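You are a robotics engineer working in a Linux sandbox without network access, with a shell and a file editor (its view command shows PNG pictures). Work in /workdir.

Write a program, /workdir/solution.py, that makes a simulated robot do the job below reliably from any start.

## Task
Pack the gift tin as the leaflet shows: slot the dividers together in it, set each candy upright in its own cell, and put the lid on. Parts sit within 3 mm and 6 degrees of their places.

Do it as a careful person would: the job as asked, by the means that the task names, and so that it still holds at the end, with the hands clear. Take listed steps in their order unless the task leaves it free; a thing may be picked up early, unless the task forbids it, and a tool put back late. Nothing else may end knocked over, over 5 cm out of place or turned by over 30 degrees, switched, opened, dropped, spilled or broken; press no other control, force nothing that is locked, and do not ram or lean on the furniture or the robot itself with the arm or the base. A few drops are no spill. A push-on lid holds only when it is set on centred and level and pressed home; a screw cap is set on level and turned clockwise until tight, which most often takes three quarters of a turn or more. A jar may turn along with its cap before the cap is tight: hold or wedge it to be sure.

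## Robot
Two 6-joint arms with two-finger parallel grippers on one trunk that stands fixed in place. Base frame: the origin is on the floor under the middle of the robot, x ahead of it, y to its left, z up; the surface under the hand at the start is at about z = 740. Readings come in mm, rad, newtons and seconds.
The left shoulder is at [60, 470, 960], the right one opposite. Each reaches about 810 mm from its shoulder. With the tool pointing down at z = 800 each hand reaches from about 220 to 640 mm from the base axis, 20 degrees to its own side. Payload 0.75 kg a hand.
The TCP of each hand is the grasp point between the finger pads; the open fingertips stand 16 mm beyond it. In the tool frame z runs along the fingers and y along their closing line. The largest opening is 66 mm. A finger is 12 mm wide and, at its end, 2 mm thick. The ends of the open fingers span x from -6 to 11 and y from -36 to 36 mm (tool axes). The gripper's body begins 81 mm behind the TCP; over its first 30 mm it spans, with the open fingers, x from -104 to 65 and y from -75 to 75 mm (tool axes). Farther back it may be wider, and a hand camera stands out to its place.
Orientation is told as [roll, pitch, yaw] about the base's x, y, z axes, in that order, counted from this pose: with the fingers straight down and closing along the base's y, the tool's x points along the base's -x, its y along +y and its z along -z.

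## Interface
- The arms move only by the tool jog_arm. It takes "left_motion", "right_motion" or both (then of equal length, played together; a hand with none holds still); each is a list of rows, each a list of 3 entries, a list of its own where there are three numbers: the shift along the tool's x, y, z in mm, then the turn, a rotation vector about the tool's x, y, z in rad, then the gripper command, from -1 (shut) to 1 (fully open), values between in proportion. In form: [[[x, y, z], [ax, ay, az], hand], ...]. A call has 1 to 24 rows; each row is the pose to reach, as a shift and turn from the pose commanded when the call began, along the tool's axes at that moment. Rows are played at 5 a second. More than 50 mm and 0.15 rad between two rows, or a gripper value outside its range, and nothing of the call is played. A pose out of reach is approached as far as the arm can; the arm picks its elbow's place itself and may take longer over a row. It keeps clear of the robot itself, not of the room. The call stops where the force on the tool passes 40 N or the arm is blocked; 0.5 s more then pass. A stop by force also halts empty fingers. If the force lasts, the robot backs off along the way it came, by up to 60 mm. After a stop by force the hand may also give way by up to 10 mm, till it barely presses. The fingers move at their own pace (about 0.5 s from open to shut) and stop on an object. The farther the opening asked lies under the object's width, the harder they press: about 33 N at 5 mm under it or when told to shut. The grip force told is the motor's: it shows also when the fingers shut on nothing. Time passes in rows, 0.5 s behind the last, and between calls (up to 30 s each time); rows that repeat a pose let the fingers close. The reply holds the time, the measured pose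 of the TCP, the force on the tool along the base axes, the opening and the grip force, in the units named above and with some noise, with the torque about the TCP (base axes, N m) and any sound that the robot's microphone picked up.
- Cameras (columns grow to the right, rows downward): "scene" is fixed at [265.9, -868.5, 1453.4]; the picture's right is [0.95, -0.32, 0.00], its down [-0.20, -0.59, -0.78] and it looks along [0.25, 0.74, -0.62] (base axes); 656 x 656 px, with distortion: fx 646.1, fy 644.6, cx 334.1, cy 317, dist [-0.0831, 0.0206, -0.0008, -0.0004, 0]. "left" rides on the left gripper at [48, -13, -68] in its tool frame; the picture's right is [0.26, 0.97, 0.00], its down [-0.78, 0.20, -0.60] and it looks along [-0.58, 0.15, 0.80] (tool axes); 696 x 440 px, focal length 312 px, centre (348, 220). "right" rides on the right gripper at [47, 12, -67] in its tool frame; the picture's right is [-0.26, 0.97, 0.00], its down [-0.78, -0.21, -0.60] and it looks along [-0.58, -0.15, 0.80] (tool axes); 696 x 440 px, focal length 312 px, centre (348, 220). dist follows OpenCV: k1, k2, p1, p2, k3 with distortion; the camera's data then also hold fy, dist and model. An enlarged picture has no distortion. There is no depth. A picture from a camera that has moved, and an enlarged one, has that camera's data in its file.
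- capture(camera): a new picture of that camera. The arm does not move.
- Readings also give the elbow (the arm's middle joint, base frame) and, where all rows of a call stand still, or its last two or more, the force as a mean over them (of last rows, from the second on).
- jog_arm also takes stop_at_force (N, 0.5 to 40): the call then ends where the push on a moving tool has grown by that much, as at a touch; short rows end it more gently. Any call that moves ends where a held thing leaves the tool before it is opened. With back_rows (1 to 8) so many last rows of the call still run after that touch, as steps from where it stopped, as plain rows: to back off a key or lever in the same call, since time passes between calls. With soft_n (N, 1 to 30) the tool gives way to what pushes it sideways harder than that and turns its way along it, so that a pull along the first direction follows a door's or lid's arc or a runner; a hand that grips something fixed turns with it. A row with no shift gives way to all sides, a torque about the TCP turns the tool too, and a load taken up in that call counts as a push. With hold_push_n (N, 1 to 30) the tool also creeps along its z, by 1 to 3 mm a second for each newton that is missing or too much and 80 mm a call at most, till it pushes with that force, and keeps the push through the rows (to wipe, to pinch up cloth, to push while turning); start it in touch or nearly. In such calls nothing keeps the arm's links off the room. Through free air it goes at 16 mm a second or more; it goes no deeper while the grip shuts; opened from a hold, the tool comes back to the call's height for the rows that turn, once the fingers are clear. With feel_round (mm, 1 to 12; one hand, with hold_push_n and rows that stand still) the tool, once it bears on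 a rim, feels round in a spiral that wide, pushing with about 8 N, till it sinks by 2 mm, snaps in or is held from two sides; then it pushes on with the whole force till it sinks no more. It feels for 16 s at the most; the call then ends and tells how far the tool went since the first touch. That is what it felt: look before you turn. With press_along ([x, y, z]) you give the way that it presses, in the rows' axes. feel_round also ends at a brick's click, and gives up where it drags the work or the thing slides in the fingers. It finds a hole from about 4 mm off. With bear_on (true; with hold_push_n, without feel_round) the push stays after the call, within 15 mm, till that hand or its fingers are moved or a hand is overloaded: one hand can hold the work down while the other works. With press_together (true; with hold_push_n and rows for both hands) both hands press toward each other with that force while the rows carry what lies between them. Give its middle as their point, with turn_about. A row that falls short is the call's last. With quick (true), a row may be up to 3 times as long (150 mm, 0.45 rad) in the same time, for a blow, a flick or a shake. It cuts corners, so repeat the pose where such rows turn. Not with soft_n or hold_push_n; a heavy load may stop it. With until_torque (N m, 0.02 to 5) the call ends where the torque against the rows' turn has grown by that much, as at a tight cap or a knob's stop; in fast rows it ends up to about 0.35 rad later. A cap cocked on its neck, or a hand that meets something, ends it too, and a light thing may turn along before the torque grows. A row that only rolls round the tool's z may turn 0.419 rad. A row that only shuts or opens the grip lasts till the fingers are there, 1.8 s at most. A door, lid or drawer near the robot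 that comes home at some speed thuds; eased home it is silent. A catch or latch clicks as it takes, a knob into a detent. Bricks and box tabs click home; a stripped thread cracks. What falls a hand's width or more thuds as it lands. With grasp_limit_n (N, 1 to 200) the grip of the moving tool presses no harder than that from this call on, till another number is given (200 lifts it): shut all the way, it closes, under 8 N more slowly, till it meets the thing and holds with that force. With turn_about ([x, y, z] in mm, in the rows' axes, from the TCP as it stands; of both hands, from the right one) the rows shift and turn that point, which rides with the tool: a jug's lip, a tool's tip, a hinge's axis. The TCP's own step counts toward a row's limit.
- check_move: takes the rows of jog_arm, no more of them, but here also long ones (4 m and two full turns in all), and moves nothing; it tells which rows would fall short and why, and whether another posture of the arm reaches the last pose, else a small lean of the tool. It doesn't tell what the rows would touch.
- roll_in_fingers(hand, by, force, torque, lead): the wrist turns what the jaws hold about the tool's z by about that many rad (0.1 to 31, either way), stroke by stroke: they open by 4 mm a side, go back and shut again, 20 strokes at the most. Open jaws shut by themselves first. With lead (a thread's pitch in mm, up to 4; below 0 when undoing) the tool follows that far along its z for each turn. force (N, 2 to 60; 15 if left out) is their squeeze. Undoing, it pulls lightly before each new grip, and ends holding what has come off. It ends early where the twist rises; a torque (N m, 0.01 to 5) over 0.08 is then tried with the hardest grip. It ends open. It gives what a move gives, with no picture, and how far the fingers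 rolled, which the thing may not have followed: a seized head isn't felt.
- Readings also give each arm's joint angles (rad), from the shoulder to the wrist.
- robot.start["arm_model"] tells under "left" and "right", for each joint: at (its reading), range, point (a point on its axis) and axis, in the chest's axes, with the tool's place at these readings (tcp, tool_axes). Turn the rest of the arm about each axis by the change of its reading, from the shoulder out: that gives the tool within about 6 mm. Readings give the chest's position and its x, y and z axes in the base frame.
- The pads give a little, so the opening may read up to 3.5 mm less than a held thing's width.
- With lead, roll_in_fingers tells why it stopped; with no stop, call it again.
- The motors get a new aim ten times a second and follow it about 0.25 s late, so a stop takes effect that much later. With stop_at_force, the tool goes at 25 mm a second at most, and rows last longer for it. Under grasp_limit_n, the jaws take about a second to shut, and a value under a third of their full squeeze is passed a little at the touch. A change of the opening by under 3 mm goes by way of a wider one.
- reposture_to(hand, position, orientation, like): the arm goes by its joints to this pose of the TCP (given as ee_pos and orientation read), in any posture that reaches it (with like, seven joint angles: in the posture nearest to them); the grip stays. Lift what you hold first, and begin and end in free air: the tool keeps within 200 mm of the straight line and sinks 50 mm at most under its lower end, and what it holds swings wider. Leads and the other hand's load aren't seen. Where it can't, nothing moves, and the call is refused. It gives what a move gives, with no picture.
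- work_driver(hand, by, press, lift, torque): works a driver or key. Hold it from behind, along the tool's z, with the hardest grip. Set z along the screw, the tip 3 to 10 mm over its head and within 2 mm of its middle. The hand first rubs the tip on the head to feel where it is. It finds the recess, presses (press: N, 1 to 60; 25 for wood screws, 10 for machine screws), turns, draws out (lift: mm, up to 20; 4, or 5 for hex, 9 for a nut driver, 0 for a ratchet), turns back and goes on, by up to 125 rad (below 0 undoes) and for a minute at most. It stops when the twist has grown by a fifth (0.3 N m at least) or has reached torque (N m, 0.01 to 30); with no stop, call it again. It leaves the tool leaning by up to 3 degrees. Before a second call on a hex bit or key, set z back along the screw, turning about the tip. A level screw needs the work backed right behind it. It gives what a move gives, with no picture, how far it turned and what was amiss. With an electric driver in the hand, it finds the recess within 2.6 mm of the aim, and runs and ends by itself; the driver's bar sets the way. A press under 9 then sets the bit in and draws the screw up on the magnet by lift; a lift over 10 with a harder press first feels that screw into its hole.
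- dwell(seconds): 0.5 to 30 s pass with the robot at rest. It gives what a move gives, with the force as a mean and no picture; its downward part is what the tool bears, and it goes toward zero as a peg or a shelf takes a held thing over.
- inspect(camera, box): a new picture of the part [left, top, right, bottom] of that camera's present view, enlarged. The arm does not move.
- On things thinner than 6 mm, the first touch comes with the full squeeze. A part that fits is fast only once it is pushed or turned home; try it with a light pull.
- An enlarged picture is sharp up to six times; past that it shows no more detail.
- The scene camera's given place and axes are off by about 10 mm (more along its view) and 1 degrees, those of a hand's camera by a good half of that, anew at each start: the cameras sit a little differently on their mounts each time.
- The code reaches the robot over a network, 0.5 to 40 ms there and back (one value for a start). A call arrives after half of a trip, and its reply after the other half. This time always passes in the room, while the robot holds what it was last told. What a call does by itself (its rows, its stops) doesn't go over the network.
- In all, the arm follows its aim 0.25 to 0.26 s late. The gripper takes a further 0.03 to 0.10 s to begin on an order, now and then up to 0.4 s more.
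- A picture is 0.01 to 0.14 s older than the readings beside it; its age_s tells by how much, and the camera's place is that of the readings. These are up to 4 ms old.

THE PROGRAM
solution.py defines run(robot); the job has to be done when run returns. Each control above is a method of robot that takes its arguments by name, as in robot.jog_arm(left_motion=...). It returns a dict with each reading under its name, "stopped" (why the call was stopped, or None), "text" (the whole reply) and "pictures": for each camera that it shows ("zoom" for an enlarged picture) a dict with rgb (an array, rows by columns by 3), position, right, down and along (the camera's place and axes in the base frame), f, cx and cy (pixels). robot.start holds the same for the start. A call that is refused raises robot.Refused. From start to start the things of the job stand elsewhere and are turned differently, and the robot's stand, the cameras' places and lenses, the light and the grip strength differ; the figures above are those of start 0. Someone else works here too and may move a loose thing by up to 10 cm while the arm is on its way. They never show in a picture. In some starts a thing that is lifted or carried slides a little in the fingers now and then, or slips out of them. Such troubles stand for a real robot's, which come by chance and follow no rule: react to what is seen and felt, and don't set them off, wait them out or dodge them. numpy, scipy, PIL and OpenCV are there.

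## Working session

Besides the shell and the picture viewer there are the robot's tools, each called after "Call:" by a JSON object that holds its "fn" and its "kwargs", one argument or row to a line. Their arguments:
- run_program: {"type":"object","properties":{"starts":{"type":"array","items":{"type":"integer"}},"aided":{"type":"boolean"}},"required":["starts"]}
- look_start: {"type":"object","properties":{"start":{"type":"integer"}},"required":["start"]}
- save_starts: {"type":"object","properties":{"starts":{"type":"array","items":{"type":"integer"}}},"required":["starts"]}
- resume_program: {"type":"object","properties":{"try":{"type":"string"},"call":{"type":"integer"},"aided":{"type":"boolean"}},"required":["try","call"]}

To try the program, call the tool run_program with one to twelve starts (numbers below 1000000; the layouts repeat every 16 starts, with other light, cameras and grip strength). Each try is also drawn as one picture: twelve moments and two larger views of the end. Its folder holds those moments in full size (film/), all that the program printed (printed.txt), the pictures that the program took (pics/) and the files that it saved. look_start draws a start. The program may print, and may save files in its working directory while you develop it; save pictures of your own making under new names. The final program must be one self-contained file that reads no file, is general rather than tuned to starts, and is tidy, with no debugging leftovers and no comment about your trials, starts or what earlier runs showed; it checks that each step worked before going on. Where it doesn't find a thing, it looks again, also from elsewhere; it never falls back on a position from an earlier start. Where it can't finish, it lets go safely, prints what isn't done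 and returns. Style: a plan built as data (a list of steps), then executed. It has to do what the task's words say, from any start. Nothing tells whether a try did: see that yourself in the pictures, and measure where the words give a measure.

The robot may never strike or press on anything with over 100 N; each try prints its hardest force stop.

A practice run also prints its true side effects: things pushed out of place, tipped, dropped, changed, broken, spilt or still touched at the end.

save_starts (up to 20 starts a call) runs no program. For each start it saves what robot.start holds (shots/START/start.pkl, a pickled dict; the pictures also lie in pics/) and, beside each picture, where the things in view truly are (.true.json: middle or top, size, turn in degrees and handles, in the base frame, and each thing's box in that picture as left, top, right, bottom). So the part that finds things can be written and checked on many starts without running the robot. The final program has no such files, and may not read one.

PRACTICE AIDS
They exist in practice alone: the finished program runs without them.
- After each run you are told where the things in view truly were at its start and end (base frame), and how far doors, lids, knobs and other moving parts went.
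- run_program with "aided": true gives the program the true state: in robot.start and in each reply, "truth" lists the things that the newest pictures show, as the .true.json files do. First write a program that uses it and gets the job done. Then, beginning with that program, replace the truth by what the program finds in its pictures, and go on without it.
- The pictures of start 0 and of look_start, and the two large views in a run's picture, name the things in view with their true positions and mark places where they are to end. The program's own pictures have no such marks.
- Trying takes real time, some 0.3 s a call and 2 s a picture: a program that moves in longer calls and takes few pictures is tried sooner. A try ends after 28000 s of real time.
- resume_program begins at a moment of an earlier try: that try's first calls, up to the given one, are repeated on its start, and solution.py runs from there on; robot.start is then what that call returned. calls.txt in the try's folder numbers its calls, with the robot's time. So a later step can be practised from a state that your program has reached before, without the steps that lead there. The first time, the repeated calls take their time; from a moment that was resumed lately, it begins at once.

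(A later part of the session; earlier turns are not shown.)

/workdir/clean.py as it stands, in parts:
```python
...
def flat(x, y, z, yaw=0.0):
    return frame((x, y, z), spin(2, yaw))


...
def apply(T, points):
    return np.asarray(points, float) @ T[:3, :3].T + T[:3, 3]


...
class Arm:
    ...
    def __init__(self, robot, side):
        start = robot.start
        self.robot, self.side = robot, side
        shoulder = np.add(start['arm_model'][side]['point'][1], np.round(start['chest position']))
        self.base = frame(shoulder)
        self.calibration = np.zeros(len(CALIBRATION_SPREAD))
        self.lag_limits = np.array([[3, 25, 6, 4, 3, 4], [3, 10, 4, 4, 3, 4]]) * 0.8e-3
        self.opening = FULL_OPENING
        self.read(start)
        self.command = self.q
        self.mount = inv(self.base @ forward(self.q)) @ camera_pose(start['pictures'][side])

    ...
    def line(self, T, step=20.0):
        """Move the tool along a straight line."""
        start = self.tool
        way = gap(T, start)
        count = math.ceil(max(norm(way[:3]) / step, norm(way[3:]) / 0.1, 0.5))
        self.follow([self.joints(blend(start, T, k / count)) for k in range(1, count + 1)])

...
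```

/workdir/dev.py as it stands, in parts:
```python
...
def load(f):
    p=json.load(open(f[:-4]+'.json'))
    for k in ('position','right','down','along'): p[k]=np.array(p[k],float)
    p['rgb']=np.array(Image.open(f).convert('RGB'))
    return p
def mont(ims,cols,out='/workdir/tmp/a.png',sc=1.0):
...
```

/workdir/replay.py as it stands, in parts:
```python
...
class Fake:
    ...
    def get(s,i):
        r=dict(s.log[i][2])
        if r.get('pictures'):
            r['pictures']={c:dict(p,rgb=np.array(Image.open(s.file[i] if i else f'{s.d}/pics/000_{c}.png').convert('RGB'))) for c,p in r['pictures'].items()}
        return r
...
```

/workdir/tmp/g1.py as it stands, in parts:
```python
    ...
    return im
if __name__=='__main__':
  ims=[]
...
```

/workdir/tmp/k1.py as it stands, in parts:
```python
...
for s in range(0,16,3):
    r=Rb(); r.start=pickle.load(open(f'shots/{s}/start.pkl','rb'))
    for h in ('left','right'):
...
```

```bash
cd /workdir && cat src/p3_vision.py src/p4_parts.py
```

```text
# ------------------------------------------------------------------------------------ vision

def camera_pose(picture):
    u, _, vt = np.linalg.svd(np.column_stack([picture[k] for k in ('right', 'down', 'along')]))
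    return frame(picture['position'], u @ vt)


def zoom_box(picture, points):
    """Part of a camera's view, of the same shape, that holds these points of its own frame."""
    size = np.array(picture['rgb'].shape[1::-1], float)
    pixels = picture['f'] * points[:, :2] / np.maximum(points[:, 2:], 1)
    pixels = np.clip(pixels + (picture['cx'], picture['cy']), 0, size)
    extent = size * np.clip((np.ptp(pixels, axis=0) / size).max(), 0.2, 1)
    low = np.clip((pixels.min(0) + pixels.max(0) - extent) / 2, 0, size - extent)
    return [int(v) for v in np.r_[low, low + extent]]


def redness(rgb):
    return (rgb[..., 0] - 2 * rgb[..., 1] + rgb[..., 2]) / (rgb.sum(-1) + 30)


def yellowness(rgb):
    return (rgb[..., 1] - rgb[..., 2]) / (rgb.sum(-1) + 30)


def darkness(rgb):
    return -np.log(rgb.sum(-1) + 40)


def ramp(values, low, high):
    """-1 at low, 1 at high."""
    return np.clip(2 * (values - low) / (high - low) - 1, -1, 1)


class View:
    """A picture, the true pose of its camera and a mask of what is not hidden in it."""

    def __init__(self, picture, pose, joints):
        self.rgb = picture['rgb'].astype(np.float32)
        self.pose, self.joints, self.f = pose, joints, float(picture['f'])
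        self.centre = np.array([picture['cx'], picture['cy']]) - 0.5
        self.clear = np.pad(np.ones(np.subtract(self.rgb.shape[:2], 4), np.uint8), 2)

    def depth(self, points):
        return (points - self.pose[:3, 3]) @ self.pose[:3, 2]

    def pixels(self, points):
        local = (points - self.pose[:3, 3]) @ self.pose[:3, :3]
        return self.centre + self.f * local[..., :2] / np.maximum(local[..., 2:], 1)

    def colour(self, pixels):
        return cv2.remap(self.rgb, pixels.astype(np.float32), None, cv2.INTER_LINEAR,
                         borderMode=cv2.BORDER_REPLICATE)

    def shows(self, pixels):
        return cv2.remap(self.clear, pixels.astype(np.float32), None, cv2.INTER_NEAREST) > 0

    def hide(self, points, margin):
        """Mask out the convex body that these points span."""
        points = points[self.depth(points) > 3]
        if len(points) > 2:
            pad = margin * self.f / self.depth(points).max()
            pixels = self.pixels(points)[:, None] + pad * corners((-1, 1), (-1, 1), [0])[:, :2]
            hull = cv2.convexHull(np.clip(pixels, -2e4, 2e4).reshape(-1, 2).astype(np.int32))
            cv2.fillConvexPoly(self.clear, hull, 0)

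    def from_above(self, area, z, pitch):
        """The level plane at height z as a map (rows along y), and where it is in sight."""
        x, y = np.meshgrid(*(np.arange(low, high, pitch) for low, high in area))
        pixels = self.pixels(np.dstack([x, y, np.full_like(x, z, float)]))
        return self.colour(pixels), self.shows(pixels)


def search(views, pattern, area, yaws, pitch):
    """Best pose of a pattern on an area of the table, and its score from -1 to 1.

    A pattern is a list of (height, feature, points, weight): at that height the feature,
    a function of the colour, is expected at these points.
    """
    half = math.ceil(max(norm(points, axis=1).max() for _, _, points, _ in pattern) / pitch)
    wide = [(low - half * pitch, high + half * pitch) for low, high in area]
    maps = {}
    for z, feature in {layer[:2] for layer in pattern}:
        planes = [view.from_above(wide, z, pitch) for view in views]
        total = sum(feature(rgb) * seen for rgb, seen in planes)
        count = sum(seen for _, seen in planes)
        mean = np.where(count > 0, total / np.maximum(count, 1), total.sum() / max(1, count.sum()))
        maps[z, feature] = cv2.GaussianBlur(mean.astype(np.float32), (0, 0), 0.7)
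    found = []
    for yaw in yaws:
        kernels = {key: np.zeros((2 * half + 1,) * 2, np.float32) for key in maps}
        for z, feature, points, weight in pattern:
            cells = np.round(points @ spin(2, yaw)[:2, :2].T / pitch).astype(int) + half
            np.add.at(kernels[z, feature], (cells[:, 1], cells[:, 0]), weight / len(cells))
        score = sum(cv2.matchTemplate(maps[key], kernels[key], cv2.TM_CCORR) for key in maps)
        _, top, _, (i, j) = cv2.minMaxLoc(score)
        found.append((top, area[0][0] + i * pitch, area[1][0] + j * pitch, yaw))
    top, x, y, yaw = max(found)
    return flat(x, y, TABLE, yaw), top / sum(abs(weight) for *_, weight in pattern)


def seek(view, pixels, normals, reach, feature, contrast):
    """Offset along each normal at which the feature falls, and whether it does."""
    t = np.arange(-reach - 3, reach + 3.01, 0.5)
    path = pixels[:, None] + t[None, :, None] * normals[:, None]
    beside = normals[:, None, ::-1] * (1, -1)
    profile = sum(view.colour(path + k * beside) for k in (-1, 0, 1)) / 3
    values, rows = feature(profile), np.arange(len(pixels))
    fall = values[:, 3:-9] - values[:, 9:-3]
    pick = (np.minimum(fall, 3 * contrast) * (1 - 0.5 * (t[6:-6] / reach) ** 2) + 0.05 * fall).argmax(1)
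    window = rows[:, None], pick[:, None] + np.arange(1, 12)
    found = (fall[rows, pick] > contrast) & view.shows(path)[window].all(1)
    near = profile[window]
    level = np.einsum('nkc,nc->nk', near, near[:, 2] - near[:, 8])
    slope = level[:, :-2] - level[:, 2:]
    peak = slope[:, 1:-1].argmax(1) + 1
    a, b, c = (slope[rows, peak + k] for k in (-1, 0, 1))
    fine = np.clip(0.5 * (a - c) / np.minimum(a - 2 * b + c, -1e-6), -1, 1)
    return t[6:-6][pick] + 0.5 * (peak - 4 + fine), found


def strokes(segments, spacing=4.0):
    """Points, tangents and outward directions along (start, end, outward) segments."""
    rows = []
    for start, end, outward in segments:
        along = np.subtract(end, start)
        for share in np.linspace(0, 1, max(3, int(norm(along) / spacing))):
            rows.append((start + share * along, unit(along), outward))
    return np.array(rows, float).transpose(1, 0, 2)


@dataclass
class Fit:
    pose: np.ndarray
    information: np.ndarray     # about shifts and turns along the pose's own axes
    matched: int                # points of the outline that lie on an edge in the picture
    share: float                # ... as a share of those in sight


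def fit(views, guess, outline, spread, reaches):
    """Move a body until its outline lies on the edges in the pictures.

    outline(view, pose) gives points, tangents and outward directions in the body's frame, the
    feature that falls across them and its least step.  spread is the uncertainty of the guess;
    reaches tell how far, in mm, edges are sought in each round.
    """
    pose, prior = guess, np.diag(1 / np.square(spread))
    for reach in reaches:
        marks = []
        for view in views:
            (points, tangents, outward), feature, contrast = outline(view, pose)
            pixels = view.pixels(apply(pose, points))
            normals = unit(view.pixels(apply(pose, points + tangents)) - pixels)[:, ::-1] * (1, -1)
            side = ((view.pixels(apply(pose, points + outward)) - pixels) * normals).sum(1)
            normals *= np.sign(side)[:, None]
            span = round(np.clip(reach * view.f / view.depth(pose[:3, 3]), 2, 60))
            offsets, found = seek(view, pixels, normals, span, feature, contrast)
            marks.append((view, points, pixels + offsets[:, None] * normals, normals, found,
                          view.shows(pixels[None])[0], np.full(len(found), max(span / 6, 0.5))))
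        found, in_sight, slack = (np.concatenate([m[k] for m in marks]) for k in (4, 5, 6))

        def misses(motion):
            moved = pose @ nudge(motion)
            return np.concatenate([((view.pixels(apply(moved, points)) - edges) * normals).sum(1)
                                   for view, points, edges, normals, *_ in marks])

        for _ in range(4):
            miss, J = slopes(misses, np.zeros(6), POSE_STEPS)
            weights = found / (1 + (miss / slack) ** 2) ** 2 / (4 * slack) ** 2
            information = J.T @ (J * weights[:, None])
            pull = J.T @ (weights * miss) + prior @ twist(inv(guess) @ pose)
            pose = pose @ nudge(-np.linalg.solve(information + prior, pull))
    matched = int((found & (abs(miss) < 2 * slack)).sum())
    return Fit(pose, information, matched, matched / max(1, in_sight.sum()))


def best(fits):
    return max(fits, key=lambda result: result.matched)


def spread_of(shift, height, tilt, turn):
    return np.array([shift, shift, height, tilt * DEG, tilt * DEG, turn * DEG])


def around(T, reach):
    return [(T[k, 3] - reach, T[k, 3] + reach) for k in (0, 1)]


def ring(half_x, half_y):
    """Points round a rectangle."""
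    t = np.linspace(-1, 1, 60)
    return np.vstack([np.column_stack(np.broadcast_arrays(*pair)) for s in (-1, 1)
                      for pair in ((t * half_x, s * half_y), (s * half_x, t * half_y))])


def walls():
    """For each side of a rectangular body: its axis, and a function for an edge along it."""
    for axis, sign in itertools.product((0, 1), (1, -1)):
        def edge(offset, z, half_length, outward, axis=axis, sign=sign):
            order = [axis, 1 - axis, 2]
            return (np.array([sign * offset, -half_length, z])[order],
                    np.array([sign * offset, half_length, z])[order],
                    np.array([sign * outward, 0, 0])[order])
        yield axis, sign, edge


# ------------------------------------------------------------------------- shapes of the parts

# Each part's frame lies in the middle of its underside, with x along its length.
TIN, TIN_HEIGHT, TIN_WALL, TIN_FLOOR = (91.0, 83.0), 42.0, 3.0, 4.0
LID, LID_HEIGHT, LID_WINDOW, KNOB_TOP = (94.0, 86.0), 14.0, (82.0, 74.0), 38.0
CELL = (176 / 3, 160 / 3)
DIVIDER_LENGTH, DIVIDER_HEIGHT = {'long divider': 174.0, 'short divider': 158.0}, 20.0
RACK, RACK_HEIGHT, RACK_FLOOR = (95.0, 75.0), 14.0, 6.0
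RACK_SLOTS = [('long divider', -60), ('short divider', -20), ('long divider', 20), ('short divider', 60)]
TRAY, TRAY_HEIGHT, TRAY_FLOOR = 117.5, 9.0, 4.0
CANDIES = {'praline': 4, 'chocolate': 2, 'divinity': 2, 'truffle': 1}
CANDY_RADIUS, CANDY_HEIGHT, CUP_HEIGHT = 17.5, 29.5, 18.0
PECAN, TRUFFLE = ((12.5, 7.3, 4.0), 25.5), ((15.0, 15.0, 15.0), 14.5)    # half axes, height
WORK_AREA = ((230, 800), (-600, 500))


def is_red(rgb):
    return ramp(redness(rgb), 0.04, 0.16)


def is_pale(rgb):
    return ramp(yellowness(rgb), 0.12, 0.0)


def is_golden(rgb):
    return ramp(yellowness(rgb), 0.0, 0.25)


def divider_pattern(kind, y=0):
    sign, half = 1 if kind == 'short divider' else -1, DIVIDER_LENGTH[kind] / 2 - 2
    along, beyond = np.linspace(-half, half, 170), np.r_[-half - 12:-half - 3, half + 4:half + 13]
    z = TABLE + RACK_FLOOR + DIVIDER_HEIGHT
    return [(z, is_golden, corners(along, (y - 0.6, y + 0.6), [0])[:, :2], sign),
            (z, is_golden, corners(along, (y - 4, y + 4), [0])[:, :2], -0.9 * sign),
            (z, is_golden, corners(beyond, [y], [0])[:, :2], -0.1 * sign)]


TIN_PATTERN = [(TABLE + 8, is_red, ring(89.5, 81.5), 1), (TABLE + 37, is_red, ring(89.5, 81.5), 1),
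               (TABLE + 23, is_pale, np.vstack([ring(15, 15), ring(35, 30)]), 0.7)]
LID_PATTERN = [(TABLE + LID_HEIGHT, is_red, ring(88, 80), 1),
               (TABLE + LID_HEIGHT, is_red, np.vstack([ring(72, 64), ring(112, 104)]), -1)]
RACK_PATTERN = [layer for kind, y in RACK_SLOTS for layer in divider_pattern(kind, y)]
TRAY_PATTERN = [(TABLE + 7, is_pale, ring(113, 113), 1), (TABLE + 7, is_pale, ring(126, 126), -1)]
LEAFLET_PATTERN = [(TABLE, is_pale, corners((6, 14), np.arange(-200, 201, 4), [0])[:, :2], 1),
                   (TABLE, is_pale, corners((-6, -14), np.arange(-200, 201, 4), [0])[:, :2], -1)]


def tin_outline(view, pose):
    """Edges where the red walls meet the table, the white floor or what lies behind them."""
    eye, segments = (inv(pose) @ view.pose)[:3, 3], []
    for axis, sign, edge in walls():
        outer, length = TIN[axis], TIN[1 - axis] - 10
        inner = outer - TIN_WALL
        if sign * eye[axis] < inner - 3:
            segments += [edge(outer, TIN_HEIGHT, length, 1), edge(inner, TIN_FLOOR, length, -1)]
        elif sign * eye[axis] > outer + 3:
            segments += [edge(inner, TIN_HEIGHT, length, -1)]
    marks = strokes(segments)
    at_rim = marks[0] + (eye - marks[0]) * (TIN_HEIGHT - marks[0, :, 2:]) / (eye[2] - marks[0, :, 2:])
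    open_to_view = (marks[0, :, 2] > TIN_FLOOR) | (abs(at_rim[:, :2]) < np.subtract(TIN, 4)).all(1)
    return marks[:, open_to_view], redness, 0.05


def fit_fingers(view, tool, width):
    """Where the tool is in its own camera's picture, from the edges of the dark fingers."""
    edges = [((6.1, 3.0, TIP - 2.3), (11.5, 14.2, TIP - 28.6), (1, 0.3, 0)),
             ((3.7, 0.05, TIP), (-2.6, 0, TIP - 0.2), (0, -1, 0.3)),
             ((-5.3, 0.3, TIP - 3.4), (-23.5, 5.4, TIP - 53.6), (-1, -1, 0))]
    shift = np.array([[0, width / 2, 0], [0, width / 2, 0], [0, 0, 0]])
    marks = strokes([(edge + shift) * (1, sign, 1) for edge in edges for sign in (1, -1)], 1.5)
    shifts = corners(*[np.arange(-20, 21, 2.0)] * 3)
    inside, outside = (darkness(view.colour(view.pixels(apply(tool, shifts[:, None] + points))))
                       for points in (marks[0] - 1.2 * marks[2], marks[0] + 1.2 * marks[2]))
    ranking = np.argsort(-np.clip(inside - outside, -1, 1).sum(1))
    view.clear[2:-2, 2:-2] = 1
    return best(fit([view], tool @ frame(shifts[k]), lambda *_: (marks, darkness, 0.4),
                    spread_of(6, 6, 1, 1), (3, 2, 1, 0.6)) for k in ranking[:3])


def lid_outline(view, pose):
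    """Edges of the red frame: round the outside, and along the window."""
    eye, segments = (inv(pose) @ view.pose)[:3, 3], []
    for axis, sign, edge in walls():
        near = sign * eye[axis] > LID[axis]
        segments += [edge(LID[axis], 0 if near else LID_HEIGHT - 1.5, LID[1 - axis] - 12, 1),
                     edge(LID_WINDOW[axis], LID_HEIGHT, LID_WINDOW[1 - axis] - 5, -1)]
    return strokes(segments), redness, 0.06


def candy_outline(kind):
    """Silhouette of the pecan on a candy, or of the truffle's foil above its cup."""
    axes, height = TRUFFLE if kind == 'truffle' else PECAN

    def outline(view, pose):
        eye = (inv(pose) @ view.pose)[:3, 3]
        sight = (eye - (0, 0, height)) / axes
        u = unit(np.cross(sight, (1, 0.01, 0)))
        angles = np.arange(0, 360, 6)[:, None] * DEG
        spokes = np.cos(angles) * u + np.sin(angles) * np.cross(unit(sight), u)
        circle = sight / (sight @ sight) + spokes * math.sqrt(max(0, 1 - 1 / (sight @ sight)))
        marks = np.array([circle * axes + (0, 0, height),
                          unit(np.cross(sight, spokes) * axes), unit(spokes * axes)])
        rise = np.maximum(CUP_HEIGHT + 1 - marks[0, :, 2:], 0) / (eye[2] - marks[0, :, 2:])
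        at_rim = marks[0] + (eye - marks[0]) * rise
        return marks[:, norm(at_rim[:, :2], axis=1) < 15.8], redness, 0.15 if kind == 'truffle' else 0.035
    return outline


def candy_kind(views, pose):
    """The sort of a candy, by the colour of its top and of the dome on both sides of it."""
    spots = apply(pose, np.r_[corners((-3, 0, 3), (-3, 3), [28]), corners((-4, 0, 4), (-11, 11), [23])])
    colours = []
    for view in views:
        pixels = view.pixels(spots)[None]
        colours += [np.where(view.shows(pixels)[0, :, None], view.colour(pixels)[0], np.nan)]
    top, dome = (np.nanmedian(np.reshape(part, (-1, 3)), 0) for part in np.split(np.array(colours), 2, 1))
    if redness(top) > 0.35:
        return 'truffle'
    if dome.sum() < 0.95 * top.sum():
        return 'chocolate'
    return 'praline' if yellowness(dome) > 0.09 else 'divinity'


def fit_candy(views, guess, kind, spread, yaws=(0,)):
    return best(fit(views, guess @ flat(0, 0, 0, yaw * DEG), candy_outline(kind), spread, (6, 4, 2.5, 1.5, 1))
                for yaw in yaws)


def red_spots(view, area):
    """Places of red or pecan-brown spots, the size of a candy's top, with their contrast."""
    pitch = 1.5
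    area = [(low - 30, high + 30) for low, high in area]
    rgb, seen = view.from_above(area, TABLE + 27, pitch)
    red = np.minimum(redness(rgb), 0.25)
    core = cv2.GaussianBlur(red, (0, 0), 3.5 / pitch)
    halo = cv2.circle(np.zeros((33, 33), np.uint8), (16, 16), 15, 1, 2)
    contrast = (core - cv2.dilate(core * seen, halo)) * cv2.erode(seen.astype(np.uint8), np.ones((15, 15)))
    peaks = (contrast > 0.045) & (contrast == cv2.dilate(contrast, np.ones((21, 21))))
    return [(area[0][0] + i * pitch, area[1][0] + j * pitch, contrast[j, i]) for j, i in np.argwhere(peaks)]
```

```bash
cd /workdir && cat src/p5_calibration.py src/p7_job.py dbg.py replay.py tools.py build.py sub.py
```

```text
# ------------------------------------------------------------------------------- calibration

def whitener(information, floor):
    """Matrix that turns the error of a measured pose into standard deviations."""
    covariance = inv(information + np.diag([1e-6] * 3 + [1e-2] * 3)) + np.diag(np.square(floor))
    return np.linalg.cholesky(inv(covariance)).T


class Calibration:
    """Least-squares fit of both arms' errors to their pictures of the tin and their fingers."""

    def __init__(self, arms):
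        self.arms = arms
        self.places = []        # x, y and yaw of every place at which the tin was seen
        self.sightings = []     # (arm, place or None, function that gives the misfit)
        self.covariance = np.diag(np.tile(CALIBRATION_SPREAD, len(arms)) ** 2)

    def columns(self, arm):
        size = len(CALIBRATION_SPREAD)
        return np.arange(size) + size * self.arms.index(arm)

    def add_fingers(self, arm, view, seen):
        camera = inv(seen.pose) @ view.pose
        weigh = whitener(seen.information, spread_of(0.2, 0.2, 0.1, 0.1))
        self.sightings.append((arm, None, lambda x: weigh @ twist(camera @ inv(arm.camera_mount(x)))))
        self.solve()

    def add_tin(self, arm, view, seen):
        """Learn from a picture of the tin, at its last place or at a new one; returns that place."""
        q, tin = view.joints, inv(view.pose) @ seen.pose
        weigh = whitener(seen.information, spread_of(0.3, 0.3, 0.1, 0.1))

        def misfit(x):
            error = inv(arm.camera_at(q, x[:-3]) @ tin) @ flat(x[-3], x[-2], TABLE, x[-1])
            return weigh @ twist(error if error[0, 0] > 0 else HALF_TURN @ error)

        if not self.places or self.surprise(arm, misfit) > 7:
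            self.places.append(np.array([*seen.pose[:2, 3], yaw_of(seen.pose)]))
        self.sightings.append((arm, len(self.places) - 1, misfit))
        self.solve()
        x, y, yaw = self.places[-1]
        return flat(x, y, TABLE, yaw)

    def surprise(self, arm, misfit):
        """By how many standard deviations a sighting misses the last place of the tin."""
        used = np.r_[self.columns(arm), -3, -2, -1]
        error, J = slopes(misfit, np.r_[arm.calibration, self.places[-1]], [1e-5] * len(used))
        return math.sqrt(error @ inv(np.eye(6) + J @ self.covariance[np.ix_(used, used)] @ J.T) @ error)

    def solve(self, rounds=3):
        known = len(self.arms) * len(CALIBRATION_SPREAD)
        x = np.concatenate([arm.calibration for arm in self.arms] + self.places)
        spread = np.r_[np.tile(CALIBRATION_SPREAD, len(self.arms)), [300, 300, 1] * len(self.places)]
        for _ in range(rounds):
            normal, pull = np.diag(spread ** -2.0), x / spread ** 2 * (np.arange(len(x)) < known)
            for arm, place, misfit in self.sightings:
                used = self.columns(arm)
                if place is not None:
                    used = np.r_[used, known + 3 * place + np.arange(3)]
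                error, J = slopes(misfit, x[used], spread[used] * 1e-4)
                weight = 1 / math.sqrt(1 + error @ error / 12)
                normal[np.ix_(used, used)] += weight * J.T @ J
                pull[used] += weight * J.T @ error
            x = x - np.linalg.solve(normal, pull)
        for arm in self.arms:
            arm.calibration = x[self.columns(arm)]
        self.places, self.covariance = list(x[known:].reshape(-1, 3)), inv(normal)

    def doubt(self, arm, T, tin):
        """How much a picture of the tin from this tool pose would teach."""
        q, used = arm.joints(T), self.columns(arm)
        seen = inv(tin) @ arm.camera_at(q)
        _, J = slopes(lambda x: twist(seen @ inv(arm.camera_at(q, x)) @ tin),
                      arm.calibration, CALIBRATION_SPREAD * 1e-4)
        J = J / spread_of(0.4, 0.6, 0.2, 0.15)[:, None]
        return np.linalg.slogdet(np.eye(6) + J @ self.covariance[np.ix_(used, used)] @ J.T)[1]


# ----------------------------------------------------------------------------------- the job

class Packer:
    def __init__(self, robot):
        self.robot = robot
        self.left, self.right = self.arms = [Arm(robot, side) for side in ('left', 'right')]
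        self.calibration = Calibration(self.arms)

    def other(self, arm):
        return self.right if arm is self.left else self.left

    def stance(self, arm, bearing, radius, z, turn=0.0, lean=0.0):
        """Tool pose at a radius from the shoulder; bearings count towards the other arm."""
        yaw = bearing * DEG * (1 if arm is self.right else -1)
        position = arm.base[:3, 3] + spin(2, yaw) @ (radius, 0, z - arm.base[2, 3])
        return frame(position, pointing_down(yaw + turn * DEG, lean * DEG))

    def park(self, arm):
        home = self.stance(arm, -8, 280, TABLE + 230)
        if apart(arm.tool, home) > 40:
            self.travel(arm, home)

    def travel(self, arm, goal):
        start, end, hand = arm.q, arm.joints(goal), hand_points(arm.opening)
        count = math.ceil(max(norm(gap(goal, arm.tool)[:3]) / 30, abs(end - start).max() / 0.11))
        path = []
        for k in range(1, count + 1):
            T = arm.tool_at(start + (end - start) * k / count)
            path.append(arm.joints(raised(T, max(0, TABLE + 55 - apply(T, hand)[:, 2].min()))))
        arm.follow(path)

    def measure_fingers(self, arm):
        for opening in (28.0, FULL_OPENING):
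            arm.set_opening(opening)
            view = arm.look()
            seen = fit_fingers(view, arm.tool, arm.width)
            if seen.share > 0.7:
                self.calibration.add_fingers(arm, view, seen)

    def scan(self, arm):
        self.park(self.other(arm))
        shots = []
        for radius, bearings, height in ((250, (-10, 20, 50), 290), (400, (62, 42, 22, 2), 250),
                                         (520, (-5, 15, 35, 50), 190)):
            for bearing in bearings:
                self.travel(arm, self.stance(arm, bearing, radius, TABLE + height))
                shots.append((arm, arm.look()))
        return shots

    def sight_tin(self, arm, view):
        rough, score = search([view], TIN_PATTERN, around(self.tin, 110), np.arange(0, 180, 4) * DEG, 4)
        seen = best(fit([view], guess, tin_outline, spread_of(15, 15, 4, 4), (24, 16, 10, 6, 4, 2, 1.5))
                    for guess in (self.tin, rough, rough @ flat(0, 0, 0, 90 * DEG)))
        if seen.share > 0.72 and seen.matched > 100:
            self.tin = self.calibration.add_tin(arm, view, seen)

    def calibrate(self, arm, count):
        self.park(self.other(arm))
        options = list(itertools.product(range(-150, 151, 30), (-25, -10, 10, 25), (-20, 0, 20), (230, 310, 390)))
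        for _ in range(count):
            tin, poses = self.tin[:3, 3], {}
            for option in options:
                turn, lean, sway, distance = option
                axes = pointing_down(arm.bearing(tin) + turn * DEG, lean * DEG, sway * DEG)
                sight = apply(arm.camera_mount(), np.array([0, -0.16, 1]) * distance)
                T = frame(tin + (0, 0, 20) - axes @ sight, axes)
                hand = apply(T, hand_points(arm.opening))
                if arm.slack(T) > 0.05 and hand[:, 2].min() > TABLE + 90 and hand[:, 0].max() < 690:
                    poses[option] = T
            if not poses:
                break
            option = max(poses, key=lambda key: self.calibration.doubt(arm, poses[key], self.tin))
            options.remove(option)
            self.travel(arm, poses[option])
            self.sight_tin(arm, arm.look())

    def survey(self):
        for arm in self.arms:
            self.measure_fingers(arm)
        shots = self.scan(self.left) + self.scan(self.right)
        found = [search([view], TIN_PATTERN, WORK_AREA, np.arange(0, 180, 6) * DEG, 6) for _, view in shots]
        ranking = np.argsort([-score for _, score in found])
        self.tin = found[ranking[0]][0]
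        for k in ranking:
            arm, view = shots[k]
            view.pose = arm.camera_at(view.joints)
            if found[k][1] > 0.45:
                self.sight_tin(arm, view)
        for arm in (self.right, self.left):
            self.calibrate(arm, 8)
        for arm, view in shots:
            view.pose = arm.camera_at(view.joints)
        self.shots = shots


def run(robot):
    Packer(robot).survey()
# ---- development harness: records all replies so that a try can be replayed offline
import pickle as _pickle, time as _time, traceback as _tb
np.set_printoptions(precision=2,suppress=True,linewidth=170)
class _Rec:
    def __init__(s,robot):
        s.r=robot; s.start=robot.start; s.Refused=robot.Refused; s.log=[('start',{},s.strip(robot.start))]; s.truth=robot.start.get('truth'); s.n=0
    def strip(s,r):
        r=dict(r)
        if 'pictures' in r: r['pictures']={k:{a:b for a,b in p.items() if a!='rgb'} for k,p in r['pictures'].items()}
        return r
    def __getattr__(s,name):
        def call(**k):
            r=getattr(s.r,name)(**k); s.n+=1; s.log.append((name,k,s.strip(r)))
            if r.get('truth'): s.truth=r['truth']
            return r
        return call
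_run=run
def run(robot):
    global REC
    REC=_Rec(robot); t=_time.process_time()
    try: _run(REC)
    except Exception: _tb.print_exc(); print(_tb.format_exc())
    finally:
        if type(robot).__name__!='Fake': _pickle.dump(REC.log,open('log.pkl','wb'))
        print('calls',REC.n,'pics',sum(n in('capture','inspect') for n,_,_ in REC.log),'cpu',round(_time.process_time()-t))
import pickle,glob,numpy as np
from PIL import Image
class Done(BaseException): pass
class Fake:
    replay=True
    class Refused(Exception): pass
    def __init__(s,d,stop=10**9):
        s.d=d; s.log=pickle.load(open(d+'/log.pkl','rb')); s.i=0; s.stop=stop
        fs=sorted((f for f in glob.glob(d+'/pics/*.png') if not f.split('/')[-1].startswith('000_')),key=lambda f:int(f.split('/')[-1].split('_')[0]))
        s.file=dict(zip([i for i,(n,a,r) in enumerate(s.log) if i and r.get('pictures')],fs))
        s.start=s.get(0)
    def get(s,i):
        r=dict(s.log[i][2])
        if r.get('pictures'):
            r['pictures']={c:dict(p,rgb=np.array(Image.open(s.file[i] if i else f'{s.d}/pics/000_{c}.png').convert('RGB'))) for c,p in r['pictures'].items()}
        return r
    def __getattr__(s,name):
        def call(**k):
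            # skips or repeats moves so that the pictures stay in step
            if s.i+1>=min(len(s.log),s.stop): raise Done()
            if name in('capture','inspect'):
                s.i+=1
                while s.log[s.i][0] not in('capture','inspect'):
                    s.i+=1
                    if s.i>=len(s.log): raise Done()
                return s.get(s.i)
            if s.log[s.i+1][0] in('capture','inspect'):
                j=s.i
                while s.log[j][0] in('capture','inspect'): j-=1
                return s.log[j][2]
            s.i+=1
            return s.get(s.i)
        return call
import sys; sys.path.insert(0,'/workdir')
import clean as C
from clean import *
from dev import mont, pickle, glob, json
from replay import Fake, Done
np.set_printoptions(precision=2,suppress=True,linewidth=170)
def truths(log,upto=None):
    T={}
    for n,k,r in log[:upto]:
        for t in r.get('truth') or []: T[(t['name'],tuple(t['centre']))]=t
    return list(T.values())
def named(T,n): return [t for t in T if n in t['name']]
def draw(v,pts=(),col=(0,255,0),im=None):
    if im is None:
        im=v.rgb.copy(); im[v.clear==0]=im[v.clear==0]*.8+(0,0,40); im=np.clip(im,0,255).astype(np.uint8)
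    if len(pts):
        for u in v.pixels(np.asarray(pts,float)):
            if abs(u).max()<3000: cv2.circle(im,tuple(np.round(u*8).astype(int).tolist()),6,col,-1,cv2.LINE_AA,3)
    return im
def shots(s):
    T,V,tin,close=pickle.load(open(f'/workdir/runs/011_start{s}/shots.pkl','rb'))
    for x in V+close: x[-1].rgb=x[-1].rgb.astype(np.float32)
    return T,V,tin,close
import sys,glob,os
os.chdir('/workdir')
src=''.join(open(f).read() for f in sorted(glob.glob('src/p*.py')))
open('clean.py','w').write(src.rstrip()+'\n')
tail=''.join(open(f).read()+'\n' for f in sys.argv[1:])
open('solution.py','w').write(src.rstrip()+'\n'+('\n\n'+tail if tail else ''))
def sub(f,a,b):
    f='/workdir/src/'+f; s=open(f).read(); assert s.count(a)>=1,(f,a); open(f,'w').write(s.replace(a,b))
def cut(f,a,b,new):
    f='/workdir/src/'+f; s=open(f).read(); i=s.index(a); j=s.index(b,i) if b else len(s); open(f,'w').write(s[:i]+new+s[j:])
```

View /workdir/start0/pics/000_scene.png

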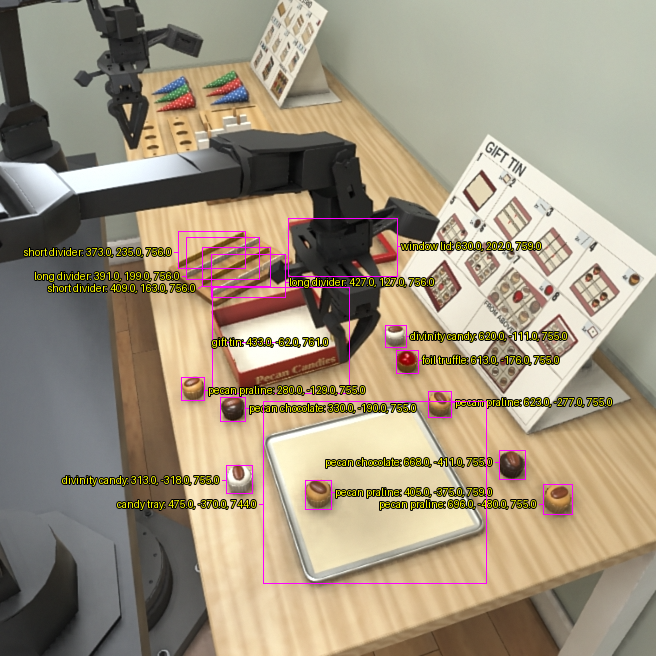

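```bash
cd /workdir && ls runs | tail -20 && ls tmp | tr '\n' ' ' && cat tmp/k7.py && cat tmp/collect.py && cat dev.py | head -40
```

```text
002_start1
003_start10
004_start10
005_start13
006_start13
006_start16
006_start2
007_start5
008_start15
009_start15
009_start7
011_start0
011_start1
011_start10
011_start14
011_start3
011_start7
a.png b.png c.png cal.pkl cal2.pkl collect.py g1.py k1.py k2.py k3.py k4.py k5.py k6.py k7.py m0.png m1.png m2.png m3.png mont.py mounts.pkl t1.py t10.py t11.py t2.py t3.py t4.py t5.py t6.py t7.py t8.py t9.py tr.py import sys,time; sys.path.insert(0,'/workdir')
from tools import *
def xy(P,m=360): return np.r_[P[:2,3],np.degrees(yaw_of(P))%m]
for s in (0,1,3,7,10,14):
    T,V,tin,close=shots(s); V=[v for _,v in V]; t0=time.time(); print('---',s)
    for n,pat,yaws,pitch,area,m in (('lid',LID_PATTERN,range(0,180,4),4,WORK_AREA,180),('block',RACK_PATTERN,range(0,360,3),3,WORK_AREA,360),('tray',TRAY_PATTERN,range(0,90,3),4,WORK_AREA,90),('leaflet',LEAFLET_PATTERN,range(-20,21,2),4,((600,850),(-400,300)),360)):
        P,sc=search(V,pat,area,np.radians(yaws),pitch); t=named(T,n)[0]; print(n,xy(P,m),round(sc,2),t['centre'][:2],t['yaw']%m,end=' | ')
    print(round(time.time()-t0,1))
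    S=np.array([p for v in V for p in red_spots(v,WORK_AREA)]); c=np.array([t['centre'][:2] for t in T if t['size'][0]==35])
    d=norm(S[:,None,:2]-c,axis=2); print([ (int((d[:,k]<20).sum()),round(float(np.median(S[d[:,k]<20,2])),2)) for k in range(len(c))]); print('false',S[d.min(1)>20].round(2).tolist())
def run(robot):
    import pickle
    P=Packer(robot); P.survey(); T={}
    for n,k,r in robot.log:
        for t in r.get('truth') or []: T[(t['name'],tuple(t['centre']))]=t
    out=[]; rng=np.random.default_rng(1)
    for arm in (P.left,P.right):
        P.park(P.other(arm))
        for t in T.values():
            c=np.array(t['centre']); n=t['name']; mine=(c[1]>20 or 'divider' in n)==(arm is P.left)
            if not mine or n in('gift tin','leaflet','divider block','candy tray') or c[1]>450 or c[0]>760 or c[0]<230: continue
            for h in (125,75):
                opts=[]
                for lean in (0,10,20,30,40):
                    for turn in rng.permutation(np.arange(-80,81,10)):
                        yaw=np.radians(t['yaw']) if 'divider' in n else arm.bearing(c)+turn*DEG
                        R=pointing_down(yaw,lean*DEG); G=frame(np.r_[c[:2],TABLE+30+(20 if 'lid' in n else 0)]-R[:,2]*(h-20),R)
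                        if arm.slack(G)>0 and apply(G,hand_points(66))[:,2].min()>TABLE+48: opts.append(G)
                if not opts: continue
                P.travel(arm,opts[0]); v=arm.look(); out.append((t,arm.side,v.pose,robot.n,arm.tool))
                if t['size'][0]==35 and h==75:
                    v=arm.look(c+corners((-30,30),(-30,30),(-15,15))); out.append((t,arm.side,v.pose,robot.n,arm.tool))
    pickle.dump(out,open('close.pkl','wb'))
import numpy as np, json, cv2, glob, os, pickle
from PIL import Image
from scipy.spatial.transform import Rotation as Rot
def load(f):
    p=json.load(open(f[:-4]+'.json'))
    for k in ('position','right','down','along'): p[k]=np.array(p[k],float)
    p['rgb']=np.array(Image.open(f).convert('RGB'))
    return p
def mont(ims,cols,out='/workdir/tmp/a.png',sc=1.0):
    ims=[cv2.resize(np.ascontiguousarray(i),None,fx=sc,fy=sc,interpolation=cv2.INTER_AREA if sc<1 else cv2.INTER_CUBIC) if sc!=1 else i for i in ims]
    w=max(i.shape[1] for i in ims);h=max(i.shape[0] for i in ims)
    rows=(len(ims)+cols-1)//cols
    m=np.zeros((h*rows,w*cols,3),np.uint8)
    for k,i in enumerate(ims):
        if i.ndim==2: i=np.dstack([i]*3)
        m[(k//cols)*h:(k//cols)*h+i.shape[0],(k%cols)*w:(k%cols)*w+i.shape[1]]=i
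    Image.fromarray(m).save(out)
```

```bash
cd /workdir && ls shots/0 shots/0/pics && cat > tmp/lay.py <<'E'
import sys; sys.path.insert(0,'/workdir')
from tools import *
def layout(s):
    T={}
    for f in glob.glob(f'/workdir/shots/{s}/pics/*.true.json'):
        d=json.load(open(f)); d=d if isinstance(d,list) else d.get('things',d)
        for t in d: T[(t['name'],tuple(t['centre']))]=t
    return list(T.values())
if __name__=='__main__':
  ims=[]
  for s in range(16):
    T=layout(s); im=np.full((300,480,3),255,np.uint8); px=lambda p:(int(240-p[1]*.38),int(340-p[0]*.38))
    st=pickle.load(open(f'shots/{s}/start.pkl','rb'))
    for side in('left','right'):
        sh=st['arm_model'][side]['point'][1]; cv2.circle(im,px(sh),int(585*.38),(200,200,255),1)
    for t in T:
        c=np.array(t['centre']); n=t['name']
        if t['size'][0]==35: cv2.circle(im,px(c),7,{'pecan praline':(200,140,60),'pecan chocolate':(60,30,20),'divinity candy':(150,150,150)}.get(n,(255,0,0)),-1); continue
        P=apply(flat(*c,np.radians(t['yaw'])),np.array([[1,1,0],[1,-1,0],[-1,-1,0],[-1,1,0]])*np.array(t['size'])/2)
        cv2.polylines(im,[np.array([px(p) for p in P])],True,(255,0,0) if 'tin' in n else (0,150,0) if 'lid' in n else (0,0,0),1)
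    cv2.line(im,px((237,600)),px((237,-600)),(0,0,255),1)
    cv2.putText(im,f'{s} n={sum(t["size"][0]==35 for t in T)} {np.round(st["arm_model"]["left"]["point"][1])}',(5,290),0,.5,(0,0,0),1); ims.append(im)
  mont(ims,4)
E
python tmp/lay.py
```

```text
shots/0:
pics
start.pkl

shots/0/pics:
000_left.json
000_left.png
000_left.true.json
000_right.json
000_right.png
000_right.true.json
000_scene.json
000_scene.png
000_scene.true.json
```

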